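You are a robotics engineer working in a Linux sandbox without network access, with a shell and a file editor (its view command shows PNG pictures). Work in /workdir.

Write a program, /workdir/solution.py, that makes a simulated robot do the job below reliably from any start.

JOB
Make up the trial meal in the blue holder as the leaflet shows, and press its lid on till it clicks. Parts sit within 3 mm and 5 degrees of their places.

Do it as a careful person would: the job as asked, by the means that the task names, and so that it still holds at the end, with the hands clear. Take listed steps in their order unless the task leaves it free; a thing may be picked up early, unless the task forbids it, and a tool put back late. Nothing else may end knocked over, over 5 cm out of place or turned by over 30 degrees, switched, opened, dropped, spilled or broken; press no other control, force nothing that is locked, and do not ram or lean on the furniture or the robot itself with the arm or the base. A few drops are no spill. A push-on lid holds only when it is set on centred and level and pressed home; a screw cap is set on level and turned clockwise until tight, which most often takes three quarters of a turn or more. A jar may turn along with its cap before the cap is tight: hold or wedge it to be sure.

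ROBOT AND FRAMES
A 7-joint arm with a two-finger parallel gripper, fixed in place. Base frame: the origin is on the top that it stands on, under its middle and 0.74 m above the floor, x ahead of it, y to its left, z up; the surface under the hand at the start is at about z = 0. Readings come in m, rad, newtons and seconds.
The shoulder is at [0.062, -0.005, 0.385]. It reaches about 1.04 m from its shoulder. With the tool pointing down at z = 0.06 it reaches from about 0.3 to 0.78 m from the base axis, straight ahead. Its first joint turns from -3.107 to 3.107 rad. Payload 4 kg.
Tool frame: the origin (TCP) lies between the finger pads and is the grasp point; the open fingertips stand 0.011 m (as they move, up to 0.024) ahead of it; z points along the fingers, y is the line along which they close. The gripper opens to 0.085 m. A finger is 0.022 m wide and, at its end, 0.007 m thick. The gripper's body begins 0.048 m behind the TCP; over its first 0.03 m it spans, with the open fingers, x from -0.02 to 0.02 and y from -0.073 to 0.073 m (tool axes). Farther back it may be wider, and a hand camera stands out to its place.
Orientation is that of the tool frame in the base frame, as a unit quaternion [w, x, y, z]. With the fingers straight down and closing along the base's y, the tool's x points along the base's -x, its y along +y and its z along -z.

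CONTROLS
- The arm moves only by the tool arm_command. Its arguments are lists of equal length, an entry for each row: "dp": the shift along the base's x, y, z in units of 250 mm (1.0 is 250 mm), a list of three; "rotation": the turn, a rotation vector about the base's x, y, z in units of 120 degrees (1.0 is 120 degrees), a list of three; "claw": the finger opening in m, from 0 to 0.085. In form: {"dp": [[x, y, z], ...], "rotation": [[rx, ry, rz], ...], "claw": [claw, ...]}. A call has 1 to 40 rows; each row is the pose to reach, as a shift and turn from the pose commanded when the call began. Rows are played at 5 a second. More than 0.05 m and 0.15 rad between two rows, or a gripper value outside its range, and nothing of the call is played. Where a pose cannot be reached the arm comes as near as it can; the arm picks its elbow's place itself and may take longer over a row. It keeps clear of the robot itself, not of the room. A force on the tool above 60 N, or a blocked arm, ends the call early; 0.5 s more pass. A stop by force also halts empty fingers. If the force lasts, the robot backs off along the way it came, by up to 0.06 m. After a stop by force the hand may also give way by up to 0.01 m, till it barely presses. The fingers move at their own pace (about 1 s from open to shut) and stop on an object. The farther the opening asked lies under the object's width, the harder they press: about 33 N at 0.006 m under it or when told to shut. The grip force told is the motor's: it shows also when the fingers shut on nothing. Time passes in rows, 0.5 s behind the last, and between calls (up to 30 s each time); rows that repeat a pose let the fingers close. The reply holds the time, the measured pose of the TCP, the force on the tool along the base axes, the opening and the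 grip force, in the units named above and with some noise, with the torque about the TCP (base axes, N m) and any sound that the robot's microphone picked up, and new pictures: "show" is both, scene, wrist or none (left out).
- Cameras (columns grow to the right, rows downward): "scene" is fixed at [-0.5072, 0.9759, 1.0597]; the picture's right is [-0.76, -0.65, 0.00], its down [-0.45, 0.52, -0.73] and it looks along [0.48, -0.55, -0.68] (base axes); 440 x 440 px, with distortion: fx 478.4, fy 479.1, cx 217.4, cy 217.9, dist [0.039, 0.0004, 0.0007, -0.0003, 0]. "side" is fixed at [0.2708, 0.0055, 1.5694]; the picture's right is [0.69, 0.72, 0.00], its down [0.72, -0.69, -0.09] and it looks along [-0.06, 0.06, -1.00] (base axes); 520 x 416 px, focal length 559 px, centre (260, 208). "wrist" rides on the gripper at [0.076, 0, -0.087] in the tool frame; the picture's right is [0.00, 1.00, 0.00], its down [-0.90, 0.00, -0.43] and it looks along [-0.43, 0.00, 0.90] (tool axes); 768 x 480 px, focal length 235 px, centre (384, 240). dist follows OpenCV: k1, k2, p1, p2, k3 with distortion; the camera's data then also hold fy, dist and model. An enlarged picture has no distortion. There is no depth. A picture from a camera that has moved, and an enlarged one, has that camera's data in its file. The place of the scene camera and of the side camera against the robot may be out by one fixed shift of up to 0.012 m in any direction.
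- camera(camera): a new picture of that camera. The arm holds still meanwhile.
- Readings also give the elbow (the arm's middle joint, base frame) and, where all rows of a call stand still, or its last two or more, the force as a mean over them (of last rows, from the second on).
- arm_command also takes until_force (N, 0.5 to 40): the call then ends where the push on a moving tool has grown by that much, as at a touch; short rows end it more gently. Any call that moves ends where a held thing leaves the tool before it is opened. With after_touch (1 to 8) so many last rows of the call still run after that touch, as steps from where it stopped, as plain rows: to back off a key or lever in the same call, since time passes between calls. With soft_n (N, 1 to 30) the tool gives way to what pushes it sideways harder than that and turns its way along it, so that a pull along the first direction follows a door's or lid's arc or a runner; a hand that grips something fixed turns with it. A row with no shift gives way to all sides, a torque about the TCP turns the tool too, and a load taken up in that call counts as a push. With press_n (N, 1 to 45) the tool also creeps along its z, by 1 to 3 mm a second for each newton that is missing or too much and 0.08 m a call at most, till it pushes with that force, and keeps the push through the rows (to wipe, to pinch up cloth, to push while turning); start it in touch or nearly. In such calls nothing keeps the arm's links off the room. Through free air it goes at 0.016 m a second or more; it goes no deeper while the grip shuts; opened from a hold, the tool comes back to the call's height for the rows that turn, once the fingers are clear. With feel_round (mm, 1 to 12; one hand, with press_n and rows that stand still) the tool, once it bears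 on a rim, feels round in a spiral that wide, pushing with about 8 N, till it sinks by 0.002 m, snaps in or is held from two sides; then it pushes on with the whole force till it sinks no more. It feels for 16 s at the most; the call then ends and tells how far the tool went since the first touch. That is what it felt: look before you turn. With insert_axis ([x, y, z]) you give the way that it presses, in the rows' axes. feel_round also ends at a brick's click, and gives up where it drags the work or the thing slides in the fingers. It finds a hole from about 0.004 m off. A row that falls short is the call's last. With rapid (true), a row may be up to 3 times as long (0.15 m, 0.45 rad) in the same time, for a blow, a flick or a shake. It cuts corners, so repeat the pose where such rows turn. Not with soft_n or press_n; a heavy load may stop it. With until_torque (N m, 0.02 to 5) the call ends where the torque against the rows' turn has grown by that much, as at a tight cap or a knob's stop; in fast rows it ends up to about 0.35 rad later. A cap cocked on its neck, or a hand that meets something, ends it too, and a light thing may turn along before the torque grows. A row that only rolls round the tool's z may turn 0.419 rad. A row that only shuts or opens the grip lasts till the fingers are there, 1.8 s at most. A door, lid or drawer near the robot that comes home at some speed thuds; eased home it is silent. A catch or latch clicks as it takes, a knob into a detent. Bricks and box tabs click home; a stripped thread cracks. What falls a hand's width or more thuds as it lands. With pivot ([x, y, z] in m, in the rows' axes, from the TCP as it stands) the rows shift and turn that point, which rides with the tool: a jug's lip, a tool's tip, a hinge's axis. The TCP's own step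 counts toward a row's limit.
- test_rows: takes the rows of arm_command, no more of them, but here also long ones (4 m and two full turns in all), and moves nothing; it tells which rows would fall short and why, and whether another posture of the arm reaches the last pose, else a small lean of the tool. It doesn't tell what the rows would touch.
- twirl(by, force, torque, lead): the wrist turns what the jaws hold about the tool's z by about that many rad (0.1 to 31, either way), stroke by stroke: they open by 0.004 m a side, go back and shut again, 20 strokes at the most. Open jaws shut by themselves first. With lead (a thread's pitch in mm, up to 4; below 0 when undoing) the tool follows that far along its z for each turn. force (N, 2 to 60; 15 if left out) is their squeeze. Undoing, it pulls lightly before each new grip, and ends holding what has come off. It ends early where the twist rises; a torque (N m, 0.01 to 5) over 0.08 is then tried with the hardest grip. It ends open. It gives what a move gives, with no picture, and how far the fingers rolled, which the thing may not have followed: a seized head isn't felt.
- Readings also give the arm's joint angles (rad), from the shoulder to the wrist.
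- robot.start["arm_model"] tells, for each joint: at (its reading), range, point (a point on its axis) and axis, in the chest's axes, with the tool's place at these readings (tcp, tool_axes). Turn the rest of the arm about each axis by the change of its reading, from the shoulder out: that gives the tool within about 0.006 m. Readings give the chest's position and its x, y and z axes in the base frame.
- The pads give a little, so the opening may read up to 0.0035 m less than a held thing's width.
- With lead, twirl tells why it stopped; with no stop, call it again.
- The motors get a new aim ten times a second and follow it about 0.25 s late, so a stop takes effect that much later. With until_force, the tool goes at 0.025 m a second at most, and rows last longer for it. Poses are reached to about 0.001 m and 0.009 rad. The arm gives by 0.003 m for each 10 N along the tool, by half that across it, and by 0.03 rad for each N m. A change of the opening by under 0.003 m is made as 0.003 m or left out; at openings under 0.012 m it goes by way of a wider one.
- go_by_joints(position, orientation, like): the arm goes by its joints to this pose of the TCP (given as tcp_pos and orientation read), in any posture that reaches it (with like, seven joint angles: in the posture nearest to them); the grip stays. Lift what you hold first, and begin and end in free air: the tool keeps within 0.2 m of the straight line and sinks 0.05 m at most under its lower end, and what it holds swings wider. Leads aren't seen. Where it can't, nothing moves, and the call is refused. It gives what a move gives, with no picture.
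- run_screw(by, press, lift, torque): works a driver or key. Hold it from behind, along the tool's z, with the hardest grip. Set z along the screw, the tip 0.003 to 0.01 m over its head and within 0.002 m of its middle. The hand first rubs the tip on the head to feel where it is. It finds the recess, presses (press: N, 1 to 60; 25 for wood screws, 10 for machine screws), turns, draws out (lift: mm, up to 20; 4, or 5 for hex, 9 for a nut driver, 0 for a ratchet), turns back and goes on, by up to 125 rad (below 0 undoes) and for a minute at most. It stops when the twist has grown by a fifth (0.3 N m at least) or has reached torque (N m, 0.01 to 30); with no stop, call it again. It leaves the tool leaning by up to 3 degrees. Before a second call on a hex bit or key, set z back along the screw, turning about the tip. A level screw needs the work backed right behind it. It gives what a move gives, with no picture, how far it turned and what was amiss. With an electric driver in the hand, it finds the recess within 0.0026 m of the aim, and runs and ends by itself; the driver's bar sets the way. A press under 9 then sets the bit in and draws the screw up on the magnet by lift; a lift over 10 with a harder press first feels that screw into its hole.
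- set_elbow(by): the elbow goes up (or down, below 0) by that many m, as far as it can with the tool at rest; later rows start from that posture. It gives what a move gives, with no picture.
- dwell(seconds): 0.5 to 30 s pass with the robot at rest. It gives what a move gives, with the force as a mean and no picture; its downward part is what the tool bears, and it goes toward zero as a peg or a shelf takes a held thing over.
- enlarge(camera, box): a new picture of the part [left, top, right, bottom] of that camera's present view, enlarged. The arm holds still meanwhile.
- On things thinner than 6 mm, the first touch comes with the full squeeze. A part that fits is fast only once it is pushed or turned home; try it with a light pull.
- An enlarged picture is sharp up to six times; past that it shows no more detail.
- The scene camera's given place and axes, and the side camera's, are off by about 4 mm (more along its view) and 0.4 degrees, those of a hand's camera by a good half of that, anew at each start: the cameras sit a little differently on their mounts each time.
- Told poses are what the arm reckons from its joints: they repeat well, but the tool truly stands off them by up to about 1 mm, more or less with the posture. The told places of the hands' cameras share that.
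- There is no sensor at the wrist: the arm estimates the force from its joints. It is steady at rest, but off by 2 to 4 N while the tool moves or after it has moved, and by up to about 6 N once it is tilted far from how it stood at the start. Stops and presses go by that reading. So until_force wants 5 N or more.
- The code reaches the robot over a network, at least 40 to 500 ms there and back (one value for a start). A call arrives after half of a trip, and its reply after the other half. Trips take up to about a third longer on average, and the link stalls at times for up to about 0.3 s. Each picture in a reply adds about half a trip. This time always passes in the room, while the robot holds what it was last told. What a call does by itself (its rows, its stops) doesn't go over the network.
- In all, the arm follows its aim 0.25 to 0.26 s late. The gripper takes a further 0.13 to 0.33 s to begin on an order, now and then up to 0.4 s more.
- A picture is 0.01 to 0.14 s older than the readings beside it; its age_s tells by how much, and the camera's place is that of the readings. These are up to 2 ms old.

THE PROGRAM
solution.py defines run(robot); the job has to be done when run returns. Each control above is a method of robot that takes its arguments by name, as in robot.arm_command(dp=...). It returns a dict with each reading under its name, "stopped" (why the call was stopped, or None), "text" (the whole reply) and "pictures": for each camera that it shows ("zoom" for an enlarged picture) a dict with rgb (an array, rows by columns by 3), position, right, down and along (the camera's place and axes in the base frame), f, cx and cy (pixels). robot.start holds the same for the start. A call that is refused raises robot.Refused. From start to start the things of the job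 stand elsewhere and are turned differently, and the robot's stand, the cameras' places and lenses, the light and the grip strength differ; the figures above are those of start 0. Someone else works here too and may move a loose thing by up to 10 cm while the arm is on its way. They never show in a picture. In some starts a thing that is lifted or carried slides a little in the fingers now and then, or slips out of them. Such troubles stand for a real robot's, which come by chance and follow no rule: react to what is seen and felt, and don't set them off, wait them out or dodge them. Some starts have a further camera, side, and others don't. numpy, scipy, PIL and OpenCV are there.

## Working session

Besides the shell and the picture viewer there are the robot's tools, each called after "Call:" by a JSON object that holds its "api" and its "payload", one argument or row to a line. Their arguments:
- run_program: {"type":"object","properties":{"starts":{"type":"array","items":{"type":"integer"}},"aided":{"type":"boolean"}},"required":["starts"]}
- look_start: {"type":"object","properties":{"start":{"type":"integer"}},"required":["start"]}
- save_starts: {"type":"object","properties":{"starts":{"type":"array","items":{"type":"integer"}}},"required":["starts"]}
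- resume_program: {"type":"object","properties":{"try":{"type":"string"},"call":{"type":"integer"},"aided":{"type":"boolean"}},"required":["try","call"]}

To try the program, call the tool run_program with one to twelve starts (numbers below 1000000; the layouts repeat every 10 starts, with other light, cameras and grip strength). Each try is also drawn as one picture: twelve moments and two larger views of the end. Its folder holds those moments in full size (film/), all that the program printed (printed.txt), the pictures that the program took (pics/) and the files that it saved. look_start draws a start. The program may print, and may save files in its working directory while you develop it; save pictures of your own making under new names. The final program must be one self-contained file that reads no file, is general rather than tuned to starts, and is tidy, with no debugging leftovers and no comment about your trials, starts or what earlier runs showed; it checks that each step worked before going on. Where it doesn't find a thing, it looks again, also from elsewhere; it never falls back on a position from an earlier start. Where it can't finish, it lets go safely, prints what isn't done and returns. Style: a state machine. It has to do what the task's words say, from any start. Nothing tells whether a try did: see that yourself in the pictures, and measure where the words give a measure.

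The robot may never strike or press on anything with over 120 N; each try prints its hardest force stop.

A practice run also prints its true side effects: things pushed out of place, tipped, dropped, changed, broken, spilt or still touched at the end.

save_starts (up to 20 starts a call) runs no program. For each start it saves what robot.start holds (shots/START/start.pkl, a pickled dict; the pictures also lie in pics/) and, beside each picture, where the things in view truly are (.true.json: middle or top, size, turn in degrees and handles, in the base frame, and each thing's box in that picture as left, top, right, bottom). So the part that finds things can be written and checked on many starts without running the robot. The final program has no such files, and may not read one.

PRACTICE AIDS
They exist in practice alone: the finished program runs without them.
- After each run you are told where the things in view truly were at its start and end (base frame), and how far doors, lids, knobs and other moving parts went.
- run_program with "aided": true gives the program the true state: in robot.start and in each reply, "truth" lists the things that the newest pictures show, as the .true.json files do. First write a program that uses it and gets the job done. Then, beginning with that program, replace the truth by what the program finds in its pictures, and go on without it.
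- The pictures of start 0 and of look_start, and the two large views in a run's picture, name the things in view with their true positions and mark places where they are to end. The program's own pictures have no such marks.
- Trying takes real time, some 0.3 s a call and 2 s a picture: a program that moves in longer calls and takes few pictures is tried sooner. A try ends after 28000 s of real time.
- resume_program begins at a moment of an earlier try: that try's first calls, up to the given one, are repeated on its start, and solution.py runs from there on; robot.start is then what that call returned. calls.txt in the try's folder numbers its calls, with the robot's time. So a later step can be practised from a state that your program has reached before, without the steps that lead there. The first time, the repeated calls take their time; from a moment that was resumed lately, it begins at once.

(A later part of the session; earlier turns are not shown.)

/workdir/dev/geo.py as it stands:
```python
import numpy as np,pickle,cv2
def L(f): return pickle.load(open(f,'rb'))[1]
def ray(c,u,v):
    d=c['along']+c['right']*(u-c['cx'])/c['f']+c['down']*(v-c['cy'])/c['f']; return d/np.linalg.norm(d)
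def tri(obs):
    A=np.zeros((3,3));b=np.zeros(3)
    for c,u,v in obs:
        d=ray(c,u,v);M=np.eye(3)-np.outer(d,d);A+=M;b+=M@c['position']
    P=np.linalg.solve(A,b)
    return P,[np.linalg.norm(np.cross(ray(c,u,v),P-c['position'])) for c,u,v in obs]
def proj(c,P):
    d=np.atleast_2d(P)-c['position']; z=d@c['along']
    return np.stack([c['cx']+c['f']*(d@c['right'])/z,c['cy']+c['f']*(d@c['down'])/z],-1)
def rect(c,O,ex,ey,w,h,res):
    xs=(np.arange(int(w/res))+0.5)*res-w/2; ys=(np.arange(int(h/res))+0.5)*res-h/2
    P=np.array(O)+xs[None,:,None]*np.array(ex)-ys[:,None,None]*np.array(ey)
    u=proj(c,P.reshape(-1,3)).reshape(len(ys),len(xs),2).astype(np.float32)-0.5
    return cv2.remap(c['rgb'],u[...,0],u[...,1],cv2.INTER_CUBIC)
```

```bash
cd /workdir; cat src/6_job.py
```

```text
# ------------------------------------------------------------------------------------ the job

HEADINGS = np.radians(np.arange(0, 360, 15))
LEANS = np.radians([0, 4, 8, 12, 16, 20, 25, -6, -12, -18, -24])
CARRY_HEIGHT = 0.058    # of the underside of what is carried
HOVER_HEIGHT = 0.07     # of the empty fingertips between things
SLOT_TOLERANCE = 0.0024
BASE = np.zeros(4)


@dataclass
class Load:
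    """What the hand holds: its points, and its place against the hand's position and heading."""
    body: np.ndarray
    place: np.ndarray
    lean: float

    @classmethod
    def taken(cls, body, place, pose):
        return cls(body, np.r_[local(place[:3], pose), wrap(place[3] - pose[3])], pose[4])

    def place_at(self, pose):
        return np.r_[put(self.place[:3], pose), pose[3] + self.place[3]]

    @property
    def foot(self):
        """The origin of its own axes, in tool axes."""
        return self.place[:3] @ hand_axes([0, 0, 0, 0, self.lean])

    def balls(self):
        points = put(self.body, self.place) @ hand_axes([0, 0, 0, 0, self.lean])
        points = points[::len(points) // 48 + 1]
        return np.c_[points, np.zeros(len(points))]


def outline_points(body):
    """The corners of a slab with further points along its level edges."""
    layers = body.reshape(-1, 4, 3)
    return np.concatenate([layers + k * (np.roll(layers, 1, 1) - layers)
                           for k in (0, 0.25, 0.5, 0.75)]).reshape(-1, 3)


def around(centre, half, height=0.012):
    return corners((half, half, -height), (half, half, height)) + centre


class Job:
    """A state machine: each state is a method that returns the next one."""

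    def __init__(self, robot):
        self.robot, self.arm, self.camera = robot, Arm(robot), Camera(robot.start)
        self.holder = self.leaflet = self.tray = self.lid = self.plan = None
        self.mats, self.loose, self.inside = [], [], []
        self.seated = self.closed = False
        self.piece = self.slot = self.load = None

    # ---- the room as it is known

    def solids(self, but=None):
        solids = ROBOT + self.mats + [p.solid() for p in self.loose + self.inside if p is not but]
        for place, solids_of in ((self.holder, holder_solids), (self.leaflet, leaflet_solids),
                                 (self.tray, tray_solids), (self.lid, lid_solids)):
            if place is not None and place is not but:
                solids = solids + solids_of(place)
        return solids

    def solids_near(self, point, but=None):
        return [solid for solid in self.solids(but)
                if solid.distance(point + np.outer([0, 0.15], UP)).min() < 0.15]

    def slots(self, food):
        frame = np.r_[(self.tray[:3] + self.holder[:3] + UP * HOLDER_FLOOR) / 2, self.tray[3]]
        return [put((u, v, TRAY_FLOOR), frame) for u, v in food.slots]

    def is_placed(self, piece):
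        return apart(self.slots(piece.food), piece.foot).min() < SLOT_TOLERANCE

    def free_spots(self, near, radius):
        """Bare places on the table for a thing of this radius, the nearest first."""
        plain = plain_table(self.plan).astype(np.uint8)
        room = cv2.distanceTransform(plain, cv2.DIST_L2, 5) * self.plan.cell
        spots = self.plan.points[::8, ::8][room[::8, ::8] > radius + 0.015] * [1, 1, 0]
        for solid in self.solids(self.piece):
            spots = spots[solid.distance(spots + UP * 0.008) > radius + 0.025]
        spots = spots[np.abs(apart(spots, SHOULDER) - 0.43) < 0.15]
        return spots[np.argsort(apart(spots, near))]

    # ---- moving and looking

    def balls(self):
        balls = hand_balls(self.arm.reading["gripper_width"])
        return balls if self.load is None else np.r_[balls, self.load.balls()]

    def move(self, goal, exact=False):
        self.arm.follow(route(self.arm.pose, goal, self.balls(), self.solids()), exact)

    def picture(self, points):
        """An enlarged picture of the hand camera that holds these points."""
        pixels = camera_pixels(self.arm.pose, points)
        low, high = pixels.min(0).clip(0, CAMERA_SIZE - 24), pixels.max(0).clip(24, CAMERA_SIZE)
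        return self.enlarged([*low, *high])

    def enlarged(self, box):
        reply = self.robot.enlarge(camera="wrist", box=[int(edge) for edge in box])
        return View(reply["pictures"]["zoom"], self.camera)

    def look(self, points, eye, headings=None):
        """Bring the camera as near to eye as it gets with the points in sight; take a picture."""
        now = self.arm.pose
        shifts = np.r_[[0 * UP], rings((0.03, 0), (0.07, 0), (0.13, 0), count=8)]
        eyes = eye + shifts + np.multiply.outer([0, 0.04, 0.09, 0.16], UP)[:, None]
        poses = poses_with(CAMERA_AT, eyes, HEADINGS[::2] if headings is None else headings, LEANS)
        poses = poses[reachable(poses, 0.08)]
        pixels = camera_pixels(poses, points)
        poses = poses[((pixels > 6) & (pixels < (CAMERA_SIZE[0] - 6, FINGER_ROW))).all((1, 2))]
        eyes = poses[:, :3] + hand_axes(poses) @ CAMERA_AT
        rolls = polar(poses)[:, 3]
        cost = (np.linalg.norm((eyes - eye) * [1, 1, 0.5], axis=1) * 30 + np.abs(poses[:, 4])
                + 0.4 * np.abs(rolls) + 0.3 * np.abs(rolls - polar(now)[3]))
        solids, screens = self.solids(), ROBOT + leaflet_solids(self.leaflet)[:1]
        for k in np.argsort(cost)[:400]:
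            sight = np.linspace(points.mean(0), eyes[k], 12)[2:]
            if min(screen.distance(sight).min() for screen in screens) > 0.012 \
                    and clearance(poses[k], self.balls(), solids) > 0.012:
                self.move(poses[k])
                return self.picture(points)
        raise Trouble("no place to look from")

    def blinds(self):
        foot = rings((0.07, 0.1), (0.07, 0.3), count=8) + SHOULDER * [1, 1, 0]
        return [STAND, foot, leaflet_face(self.leaflet, 0.006)]

    def sweep(self):
        """Pictures of the whole table from high above it."""
        arm, views = self.arm, []
        if self.leaflet is None:
            arm.rise(0.42 - arm.at[2])
        for bearing, lean in ((60, -15), (25, -15), (-10, -15), (-45, -15), (-80, -15),
                              (-120, -8), (-85, 3), (-35, 3), (15, 3), (50, 3), (80, -3)):
            bearing, lean = np.radians([bearing, lean])
            eye = put((0.45, 0, 0.62), [SHOULDER[0], 0, 0, bearing])
            self.move(poses_with(CAMERA_AT, eye, [bearing], [lean])[0])
            views.append(self.enlarged([172, 0, 596, FINGER_ROW]))
        return views

    # ---- states: getting to know the table

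    def survey(self):
        """Find everything on the table."""
        self.arm.grip(OPEN)
        views = self.sweep()
        if self.holder is None:
            self.camera.white = white_of(views)
            plan = Plan(views, np.array([0.25, 0, 0.018, 0]), (0.55, 0.7), 0.003)
            holder = find_slab(plan, plan.map("blue") > 0.06, HOLDER)
            if holder is None:
                raise Trouble("the holder is not in sight")
            holder[3] += np.pi * (local(SHOULDER, holder)[1] > 0)
            self.leaflet = find_leaflet(views, holder)
            if self.leaflet is None:
                raise Trouble("the leaflet is not in sight")
            self.calibrate(holder)

        def plan_at(height):
            return Plan(views, raised_place(self.holder, height), WORK_AREA, 0.0025, self.blinds())

        self.plan = plan_at(0.005)
        self.mats = find_mats(self.plan)
        plan = plan_at(0.024)
        self.loose = [self.named(piece, views) for piece in find_pieces(plan)]
        if not self.seated:
            self.tray = find_slab(plan, plan.map("dark") > 0.72, TRAY)
        self.lid, _ = find_lid(self.plan, plain_table(self.plan))
        return self.inspect if self.seated else self.decide

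    def named(self, piece, views):
        if piece.food is MEATBALL and local(piece.foot, self.holder)[0] > 0:
            piece.food = GRAVY
        return piece

    def calibrate(self, holder):
        """Find the holder exactly, and with it how the camera sits on the hand."""
        bearing, distance = polar(np.r_[holder, 0])[:2]
        views = []
        for roll in (1.5, -1.5, 0.0):
            self.move(unpolar([bearing, max(distance, 0.24), 0.2, roll, 0]))
            views.append(self.picture(put(HOLDER * [1.15, 1.2, 1], holder)))

        self.arm.grip(0.0)
        fingers = self.enlarged([320, 220, 448, 300])
        self.arm.grip(OPEN)

        def shape(values):
            self.camera.error = values[3:] * [1, 1, 1, 2, 2, 2]
            return put(HOLDER, [values[0], values[1], 0, values[2] * 10])

        values, fit = fit_body(views, shape, np.r_[holder[:2], holder[3] / 10, np.zeros(6)], "blue",
                               (0.018, 0.008, 0.003, 0.002), prior=lambda v: v[3:] / 0.0025)
        if fit < 0.5:
            self.camera.error = np.zeros(6)
            raise Trouble("the holder does not show clearly")
        self.holder = np.array([values[0], values[1], 0, values[2] * 10])
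        self.spot([v for v in views], self.holder[:3], 0.1)

    def decide(self):
        """Choose the next step, in the leaflet's order."""
        if abs(self.arm.reading["joint angles"][2]) > 0.9:
            self.move(unpolar([polar(np.r_[self.holder, 0])[0], 0.3, 0.3, 0, 0]))
            self.arm.straighten()
        self.piece = self.slot = None
        if not self.seated:
            for piece in self.loose:
                if (np.abs(local(piece.foot, self.holder)[:2]) < HOLDER[:, :2].max(0)).all():
                    self.piece = piece
                    return self.fetch_food
            return self.fetch_tray
        for food in RECIPE:
            for slot in self.slots(food):
                if not any(p.food is food and apart(p.foot, slot) < 0.012 for p in self.inside):
                    stock = [piece for piece in self.loose if piece.food is food]
                    if not stock:
                        raise Trouble(f"no {food.name} is in sight")
                    self.piece = max(stock, key=lambda p: min(p.score, 0.06) - apart(p.foot, slot) / 100)
                    self.slot = slot
                    return self.fetch_food
        return self.fetch_lid

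    def spot(self, views, centre, half):
        """Bring the list of loose food up to date round a place; returns what shows there."""
        plan = Plan(views, np.r_[centre[:2], 0.024, 0], (half + 0.035,) * 2, 0.0015)
        seen = [self.named(p, views) for p in find_pieces(plan) if apart(p.foot, centre) < half]
        self.loose = [p for p in self.loose if apart(p.foot, centre) > half - 0.01
                      and all(apart(p.foot, q.foot) > 0.02 for q in seen)] + seen
        return seen

    # ---- states: the tray

    def measure_flat(self, body, place, signal, shifts, reaches, rough):
        points = put(body * [1.2, 1.3, 1], place)
        views = [self.look(points, put((u, v, 0.27), place)) for u, v in shifts]
        return views, fit_flat(views, body, place, signal, reaches, rough)

    def plan_flat(self, body, place, grip, yaws, goals, width):
        """Grasp pose, at one of the yaws to the thing, from which it also gets to a goal."""
        grasps = poses_with((0, 0, tip(width)), put(grip, place), place[3] + np.array(yaws), LEANS)
        best = (np.inf, None)
        solids, balls = self.solids(place), hand_balls(width + 0.02)
        for grasp, goal in itertools.product(grasps, goals):
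            load = Load.taken(body, place, grasp)
            release = poses_with(load.foot, goal[:3], [goal[3] - load.place[3]], [load.lean])[0]
            poses = np.array([grasp, release, raised(grasp, 0.06), raised(release, 0.04)])
            cost = np.abs(polar(poses[:2])[:, 3]).sum() + 3 * abs(grasp[4] - 0.05) \
                + 3 * (~reachable(poses, 0.12)).sum()
            if cost < best[0] and reachable(poses).all() and clearance(poses, balls, solids).min() > 0:
                best = (cost, grasp)
        if best[1] is None:
            raise Trouble("no way to take it")
        return best[1]

    def take_flat(self, body, place, grasp, width):
        arm = self.arm
        arm.claw = width + 0.024
        self.move(raised(grasp, HOVER_HEIGHT - 0.012), exact=True)
        if arm.touch(grasp, 7):
            raise Trouble("the fingers met something on their way down")
        opening, force = arm.grip(0.0)
        if abs(opening - width) > 0.003:
            raise Trouble("the fingers did not shut on it")
        self.load = Load.taken(outline_points(body), place, arm.pose)

    def fetch_tray(self):
        if self.tray is None:
            raise Trouble("the tray is not in sight")
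        views, (tray, fit) = self.measure_flat(TRAY, self.tray, "dark", [(0, 0)], (0.015, 0.006, 0.002), 0.0005)
        if fit < 0.7:
            raise Trouble("the tray is not where it was")
        self.tray, _ = tray_way_round(views, tray)
        goal = raised_place(self.holder, HOLDER_FLOOR)
        grasp = self.plan_flat(TRAY, self.tray, (0.003, 0.003, 0.009), (np.pi / 2, -np.pi / 2), [goal], 0.004)
        self.take_flat(TRAY, self.tray, grasp, 0.004)
        self.tray = None
        return self.seat_tray

    def seat_tray(self):
        arm, load = self.arm, self.load
        goal = raised_place(self.holder, HOLDER_FLOOR)
        self.picture(put(TRAY, load.place_at(arm.pose)))
        arm.rise(0.05)
        release = poses_with(load.foot, goal[:3], [goal[3] - load.place[3]], [load.lean])[0]
        self.move(raised(release, 0.035), exact=True)
        self.picture(put(TRAY, load.place_at(arm.pose)))
        arm.touch(raised(release, -0.004), 6)
        self.let_go(0.02, 0.07)
        self.tray, self.seated = goal, True
        return self.inspect

    def let_go(self, width, height):
        self.arm.grip(width)
        self.load = None
        self.arm.rise(max(0.012, height + tip(width) - self.arm.at[2]))

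    def inspect(self):
        """Look at the tray in the holder and at what lies in it."""
        views, (tray, fit) = self.measure_flat(TRAY, self.tray, "dark", [(0, 0)], (0.005, 0.002), 0.0005)
        if fit < 0.5:
            raise Trouble("the tray is not seated")
        self.tray = tray
        floor = tray[2] + TRAY_FLOOR
        plan = Plan(views, raised_place(tray, 0.022), (0.14, 0.1), 0.001)
        self.inside = []
        for piece in find_pieces(plan):
            u, v, _ = local(piece.foot, tray)
            if abs(u) < TRAY_INSIDE[0] and abs(v) < TRAY_INSIDE[1]:
                food = GRAVY if piece.food is MEATBALL and v < -0.015 else piece.food
                self.inside.append(fit_piece(views, food, piece.foot, floor))
        self.inside = [p for p in self.inside if p.score > 0.25]
        self.loose = [p for p in self.loose if (np.abs(local(p.foot, tray)[:2]) > TRAY_INSIDE).any()]
        return self.decide

    # ---- states: the food

    def releases(self, load, spot, width, drops):
        """Poses that let the load go over a spot, with what speaks against each."""
        lowest = load.body[:, 2].min()
        poses = poses_with(load.foot, spot + np.outer(drops - lowest, UP), HEADINGS, [load.lean])
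        poses = poses[reachable(poses) & reachable(raised(poses, 0.03))]
        if len(poses):
            poses = poses[clearance(poses, hand_balls(width), self.solids_near(spot, self.piece)) > 0]
        return poses, (100 * poses[:, 2] + 0.6 * np.abs(polar(poses)[:, 3])
                       + 2 * ~reachable(poses, 0.1))

    def plan_grasp(self, piece, spot):
        """The best way to take a piece so that it can be let go over the spot: pose and opening."""
        food, best = piece.food, (np.inf, None, None)
        solids, now = self.solids_near(piece.foot, piece), self.arm.pose
        headings = HEADINGS
        if np.hypot(*piece.tilt) > 0.2:
            headings = np.arctan2(*piece.tilt[::-1]) + np.add.outer([-1.57, 1.57], [-0.2, 0, 0.2]).ravel()
        width = 2 * food.radius
        for lean in LEANS:
            tips = piece.foot + np.outer(food.height - food.bite + np.array([0, 0.0015, 0.003]), UP)
            grasps = poses_with((0, 0, tip(width)), tips, headings, [lean])
            grasps = grasps[reachable(grasps) & reachable(raised(grasps, 0.06))]
            if len(grasps) == 0 or 3 * abs(lean) > best[0]:
                continue
            load = Load.taken(food.body, np.r_[piece.foot, 0], grasps[0])
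            against = self.releases(load, spot, width + 0.005, np.array([0.034]))[1]
            if len(against) == 0:
                continue
            for play in (0.016, 0.007):
                room = clearance(grasps, np.r_[hand_balls(width), hand_balls(width + play)], solids)
                cost = (3 * abs(lean) + (against.min() - 100 * (spot[2] + 0.034)) + (play < 0.01) * 2
                        + 200 * (0.005 - room).clip(0) + 500 * (grasps[:, 2] - grasps[:, 2].min())
                        + 0.5 * np.abs(polar(grasps)[:, 3]) + 2 * ~reachable(grasps, 0.1)
                        + 0.3 * np.abs(wrap(polar(grasps)[:, 3] - polar(now)[3])))
                cost[room < 0] = np.inf
                if cost.min() < best[0]:
                    best = (cost.min(), grasps[cost.argmin()], width + play)
        if best[1] is None:
            raise Trouble(f"no room for the fingers at a {food.name}")
        return best[1:]

    def target(self):
        if self.slot is not None and np.hypot(*self.piece.tilt) < 0.2:
            return self.slot
        self.slot = None
        return self.free_spots(self.piece.foot, self.piece.food.radius)[0]

    def fetch_food(self):
        """Look at the chosen piece from two places, and take it."""
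        arm, piece, food = self.arm, self.piece, self.piece.food
        grasp, arm.claw = self.plan_grasp(piece, self.target())
        first = self.look(around(piece.middle, 0.045), piece.foot + UP * 0.2, grasp[3:4])
        seen = [p for p in self.spot([first], piece.foot, 0.06) if p.food.colour == food.colour]
        if not seen:
            raise Trouble(f"a {food.name} is not where it was")
        piece = self.piece = min(seen, key=lambda p: apart(p.foot, piece.foot))
        piece.food = food
        piece.foot = fit_piece([first], food, piece.foot, 0.005).foot
        for _ in range(3):
            grasp, arm.claw = self.plan_grasp(piece, self.target())
            hover = raised(grasp, HOVER_HEIGHT + tip(arm.claw) - grasp[2])
            self.move(hover)
            views = [first, self.picture(around(piece.middle, food.radius + 0.012))]
            found = fit_piece(views, food, piece.foot)
            if found.score < 0.4:
                raise Trouble(f"a {food.name} does not show clearly")
            level = min(GROUND_LEVELS, key=lambda z: abs(z - found.foot[2]))
            if np.hypot(*found.tilt) < 0.2:
                found = fit_piece(views, food, found.foot, level)
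            piece.foot, piece.tilt = found.foot, found.tilt
            grasp, arm.claw = self.plan_grasp(piece, self.target())
            if np.abs(wrap(grasp[3:] - hover[3:])).max() < 0.3:
                break
        arm.follow(arm.line(raised(grasp, food.bite + 0.012)), True)
        if arm.touch(grasp, 6):
            raise Trouble("the fingers met something on their way down")
        opening, force = arm.grip(food.hold)
        if force < 1.0:
            raise Trouble(f"the fingers did not shut on a {food.name}")
        self.loose.remove(piece)
        self.load = Load.taken(body_of(food, 0 * UP, piece.tilt), np.r_[piece.foot, 0], arm.pose)
        self.held = self.picture(around(piece.middle, food.radius + 0.008))
        return self.place_food

    def place_food(self):
        arm, load, food = self.arm, self.load, self.piece.food
        spot = self.target()
        if np.hypot(*self.piece.tilt) < 0.2:
            found = fit_piece([self.held], food, self.piece.foot, self.piece.foot[2])
            load.place[0] = local(found.foot, arm.pose)[0]
            load.place[1] = 0
        width = 2 * food.radius + 0.005
        poses, against = self.releases(load, spot, width, np.arange(0.0015, 0.04, 0.002))
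        if len(poses) == 0:
            raise Trouble("no room to let go")
        release = poses[against.argmin()]
        arm.rise(CARRY_HEIGHT - self.piece.foot[2])
        self.move(raised(release, CARRY_HEIGHT - load.place_at(release)[2]), exact=True)
        self.picture(around(load.place_at(arm.pose)[:3] + UP * food.height / 2, food.radius + 0.008))
        arm.touch(release, 6)
        self.let_go(width, HOVER_HEIGHT)
        if self.slot is None:
            self.loose.append(Piece(food, spot, 1.0))
            return self.decide
        return self.inspect

    # ---- states: the lid

    def fetch_lid(self):
        if self.lid is None:
            raise Trouble("the lid is not in sight")
        views, (lid, fit) = self.measure_flat(LID_RIM, self.lid, "line", [(0.06, 0), (-0.06, 0)], (0.012, 0.006), 0.0008)
        if fit < 0.5:
            raise Trouble("the lid is not where it was")
        self.lid = lid
        goals = [raised_place(self.tray, LID_SEAT) + [0, 0, 0, yaw] for yaw in (0, np.pi)]
        grasp = self.plan_flat(LID, lid, (0, 0, 0.0125), (0, np.pi), goals, 0.022)
        self.take_flat(LID, lid, grasp, 0.022)
        self.lid = None
        return self.press_lid

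    def press_lid(self):
        arm, load = self.arm, self.load
        self.picture(put(LID, load.place_at(arm.pose)))
        arm.rise(0.06)
        goal = raised_place(self.tray, LID_SEAT)
        releases = poses_with(load.foot, goal[:3], goal[3] - load.place[3] + np.array([0, np.pi]), [load.lean])
        release = releases[(np.abs(polar(releases)[:, 3]) + 9 * ~reachable(releases)).argmin()]
        self.move(raised(release, 0.02), exact=True)
        self.picture(put(LID, load.place_at(arm.pose)))
        arm.touch(raised(release, -0.004), 6)
        arm.touch(raised(release, -0.012), 20, 0.002)
        self.closed = "snap" in arm.reading.get("heard", "")
        self.let_go(0.045, 0.12)
        self.lid = goal
        self.measure_flat(LID_RIM, self.lid, "line", [(0, 0)], (0.006,), 0.0008)
        return None

    def recover(self):
        self.arm.rise(0.04)
        self.arm.grip(OPEN)
        self.load = None
        return self.survey


def raised_place(place, by):
    return place + [0, 0, by, 0]


def plain_table(plan):
    return (plan.map("tint") < 0.15) & (plan.map("dark") < 0.8)


def camera_pixels(poses, points):
    """Where the points show in the hand camera's whole picture at these poses."""
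    ahead = ((points - poses[..., None, :3]) @ hand_axes(poses) - CAMERA_AT) @ CAMERA_AXES.T
    return CAMERA_SIZE / 2 + CAMERA_FOCAL * ahead[..., :2] / ahead[..., 2:].clip(1e-3)


def run(robot):
    job = Job(robot)
    state, troubles = job.survey, 0
    while state is not None and troubles < 4:
        try:
            state = state()
        except Trouble as trouble:
            print(f"{state.__name__}: {trouble}")
            state, troubles = job.recover, troubles + 1
```

```bash
cd /workdir; cat dev/hooks.py dev/lib.py dev/mont.py
```

```text
# ======================= development hooks (not part of the final program) =======================
import pickle as _pk, sys as _sys, traceback as _tb, json as _json, os as _os, time as _time
np.set_printoptions(precision=4, suppress=True, linewidth=200)
_LOG = open('log.txt', 'w', buffering=1)
_S = dict(n=0, state='', t=0.0, job=None, truth=None)
def log(*a): print(f"{_S['t']:6.1f}", *a, file=_LOG)
class _Spy:
    def __init__(s, r): s.r = r; s.start = r.start; s.Refused = r.Refused; s.calls = 0
    def __getattr__(s, name):
        f = getattr(s.r, name)
        def call(**kw):
            s.calls += 1
            try: o = f(**kw)
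            except s.Refused as e:
                log('REFUSED', name, e); raise
            _S['t'] = o.get('time_s', _S['t'])
            if 'truth' in o: _S['truth'] = o['truth']
            if name in ('arm_command', 'go_by_joints'):
                extra = {k: v for k, v in kw.items() if k not in ('dp', 'rotation', 'claw', 'like', 'position', 'orientation')}
                log(f'  #{s.calls}', name[:3], len(kw.get('dp', [])), extra or '', o['tcp_pos'], 'w', o['gripper_width'], o['grip_force'], 'F', o['wrist_force'], 'q', np.round(o['joint angles'], 2).tolist(), o['stopped'] or '', o.get('heard', ''), 'REACH' if 'out of reach' in o['text'] else '')
            for cam, p in o.get('pictures', {}).items():
                j = _S['job']; n = f"p{s.calls:04d}_{_S['state']}"
                cv2.imwrite(n + '.png', p['rgb'][..., ::-1], [cv2.IMWRITE_PNG_COMPRESSION, 1])
                _pk.dump(dict(pic={k: v for k, v in p.items() if k != 'rgb'}, truth=o.get('truth'), shift=j.camera.shift, error=j.camera.error.copy(), white=j.camera.white, pose=j.arm.pose, width=j.arm.reading['gripper_width'],
                              food=j.piece.food.name if j.piece else None, foot=j.piece.foot.copy() if j.piece else None, slot=j.slot, load=None if j.load is None else j.load.place.copy(), holder=j.holder, tray=j.tray, lid=j.lid, leaflet=j.leaflet, t=_S['t']), open(n + '.pkl', 'wb'))
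                log(f'  #{s.calls} PIC', n)
            return o
        return call
def _near(name, p):
    T = [t for t in (_S['truth'] or []) if name in t['name']]
    if not T: return 'no truth'
    t = min(T, key=lambda t: apart(t['centre'], p))
    return f"err {np.round((np.array(p[:2]) - t['centre'][:2]) * 1000, 1)} z {t['foot_top_z'][0]} tilt {t['tilt']} yaw {t['yaw']}"
def _wrap(name):
    f = getattr(Job, name)
    def state(self):
        _S['state'], _S['job'] = name, self; log('STATE', name, (self.piece.food.name, self.piece.foot) if self.piece else ''); c0 = _time.process_time()
        try: return f(self)
        except Trouble as e:
            log('TROUBLE', name, e); raise
        finally:
            if name == 'survey':
                log(' holder', self.holder, 'err', self.camera.error, 'leaflet', self.leaflet, 'tray', self.tray, 'lid', self.lid, 'mats', [(m.centre, np.round(m.half, 3)) for m in self.mats])
                for p in self.loose: log('   ', p.food.name, p.foot, round(float(p.score), 3), _near(p.food.name, p.foot))
            if name == 'inspect':
                log(' tray', self.tray, _near('tray', self.tray))
                log(' inside', [(p.food.name[:4], np.round((local(p.foot, self.tray)[:2] - min(p.food.slots, key=lambda s: apart(s, local(p.foot, self.tray)))) * 1000, 1).tolist(), round(float(p.score), 2)) for p in self.inside])
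            if name == 'fetch_food' and self.piece: log(' piece', self.piece.foot, np.round(self.piece.tilt, 2), _near(self.piece.food.name, self.piece.foot))
            log(' cpu', round(_time.process_time() - c0, 1))
    state.__name__ = name
    setattr(Job, name, state)
for _n in STATES_FOR_LOG:
    if hasattr(Job, _n): _wrap(_n)
_run = run
def _score(robot):
    j = _S['job']; p = robot.camera(camera='scene'); T = p.get('truth')
    if T is None: return
    T = {(t['name'], tuple(t['centre'])): t for t in T + (_S['truth'] or [])}.values()
    _pk.dump(list(T), open('end.pkl', 'wb'))
def run(robot):
    try: _run(_Spy(robot)); _score(robot)
    except Exception:
        log(_tb.format_exc()); print(_tb.format_exc()[-900:])
import sys,glob,pickle,json,time,re
sys.path.insert(0,'/workdir/dev')
src=''.join(open(f).read() for f in sorted(glob.glob('/workdir/src/[0-9]*.py')))
open('/workdir/dev/whole.py','w').write(src)
from whole import *
from mont import mont
from geo import L
np.set_printoptions(precision=3,suppress=True,linewidth=200)
def truth_of(s):
    T={}
    for f in glob.glob(f'/workdir/shots/{s%10}/pics/*.true.json'):
        for t in json.load(open(f))['things']: T[(t['name'],tuple(t['centre']))]=t
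    return list(T.values())
HOLD={0:(.24,.2,-90),2:(.24,.2,-90),3:(.24,.2,-90),4:(.24,.15,-90),8:(.24,.15,-90),1:(.3111,-.0283,-135),7:(.3111,-.0283,-135),5:(.3818,.0424,-135),6:(.3818,.0424,-135),9:(.3818,.0424,-135)}
def holder_of(s): h=HOLD[s%10]; return np.array([h[0],h[1],0,np.radians(h[2])])
class Cam:
    def __init__(s,shift=0,e=None): s.shift=shift; s.error=np.zeros(6) if e is None else e; s.white=np.ones(3,np.float32)
def gray(m,lo,hi): return cv2.cvtColor((np.nan_to_num((m-lo)/(hi-lo)).clip(0,1)*255).astype(np.uint8),cv2.COLOR_GRAY2BGR)
def draw(v,body,sig=None,reach=0.003,usable=None,gamma=0.8):
    im=np.ascontiguousarray((255*(np.nan_to_num(v.rgb)/255)**gamma)[...,::-1].astype(np.uint8))
    h=cv2.convexHull((v.pixels(body)*8-4).astype(np.int32)); cv2.polylines(im,[h],True,(0,255,255),1,cv2.LINE_AA,3)
    if sig:
        for p in Outline(v,body,sig,reach,usable).found: cv2.circle(im,tuple((p*8-4).astype(int)),12,(255,0,255),-1,cv2.LINE_AA,3)
    return im
def loadp(f,error=None):
    d=pickle.load(open(f,'rb')); p=dict(d['pic']); p['rgb']=cv2.imread(f[:-4]+'.png')[...,::-1]
    c=Cam(d['shift'],d['error'] if error is None else error); c.white=d['white']; d['view']=View(p,c); d['file']=f; return d
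def metas(pattern):
    for f in sorted(glob.glob(pattern)):
        d=pickle.load(open(f,'rb')); d['file']=f; yield d
def near(T,name,p):
    T=[t for t in T if name in t['name']]
    return min(T,key=lambda t:apart(t['centre'],p)) if T else None
FOODS={f.name:f for f in RECIPE}
import sys,cv2,numpy as np,pickle
def load(f):
    if f.endswith('.pkl'): return np.ascontiguousarray(pickle.load(open(f,'rb'))[1]['rgb'][:,:,::-1])
    return cv2.imread(f)
def mont(out,files,cols=2,gamma=1.0,scale=1.0):
    ims=[load(f) if isinstance(f,str) else f for f in files]
    if gamma!=1: ims=[(255*(i/255.)**gamma).astype(np.uint8) for i in ims]
    if scale!=1: ims=[cv2.resize(i,None,fx=scale,fy=scale,interpolation=cv2.INTER_AREA if scale<1 else cv2.INTER_CUBIC) for i in ims]
    H=max(i.shape[0] for i in ims);W=max(i.shape[1] for i in ims)
    rows=(len(ims)+cols-1)//cols
    M=np.zeros((rows*H,cols*W,3),np.uint8)
    for k,i in enumerate(ims):
        i=i.copy()
        if isinstance(files[k],str): cv2.putText(i,files[k].split('/')[-1],(4,14),0,0.5,(0,0,255),1)
        M[k//cols*H:k//cols*H+i.shape[0],k%cols*W:k%cols*W+i.shape[1]]=i
    cv2.imwrite(out,M)
if __name__=='__main__':
    mont(sys.argv[1],sys.argv[5:],int(sys.argv[2]),float(sys.argv[3]),float(sys.argv[4]))
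```

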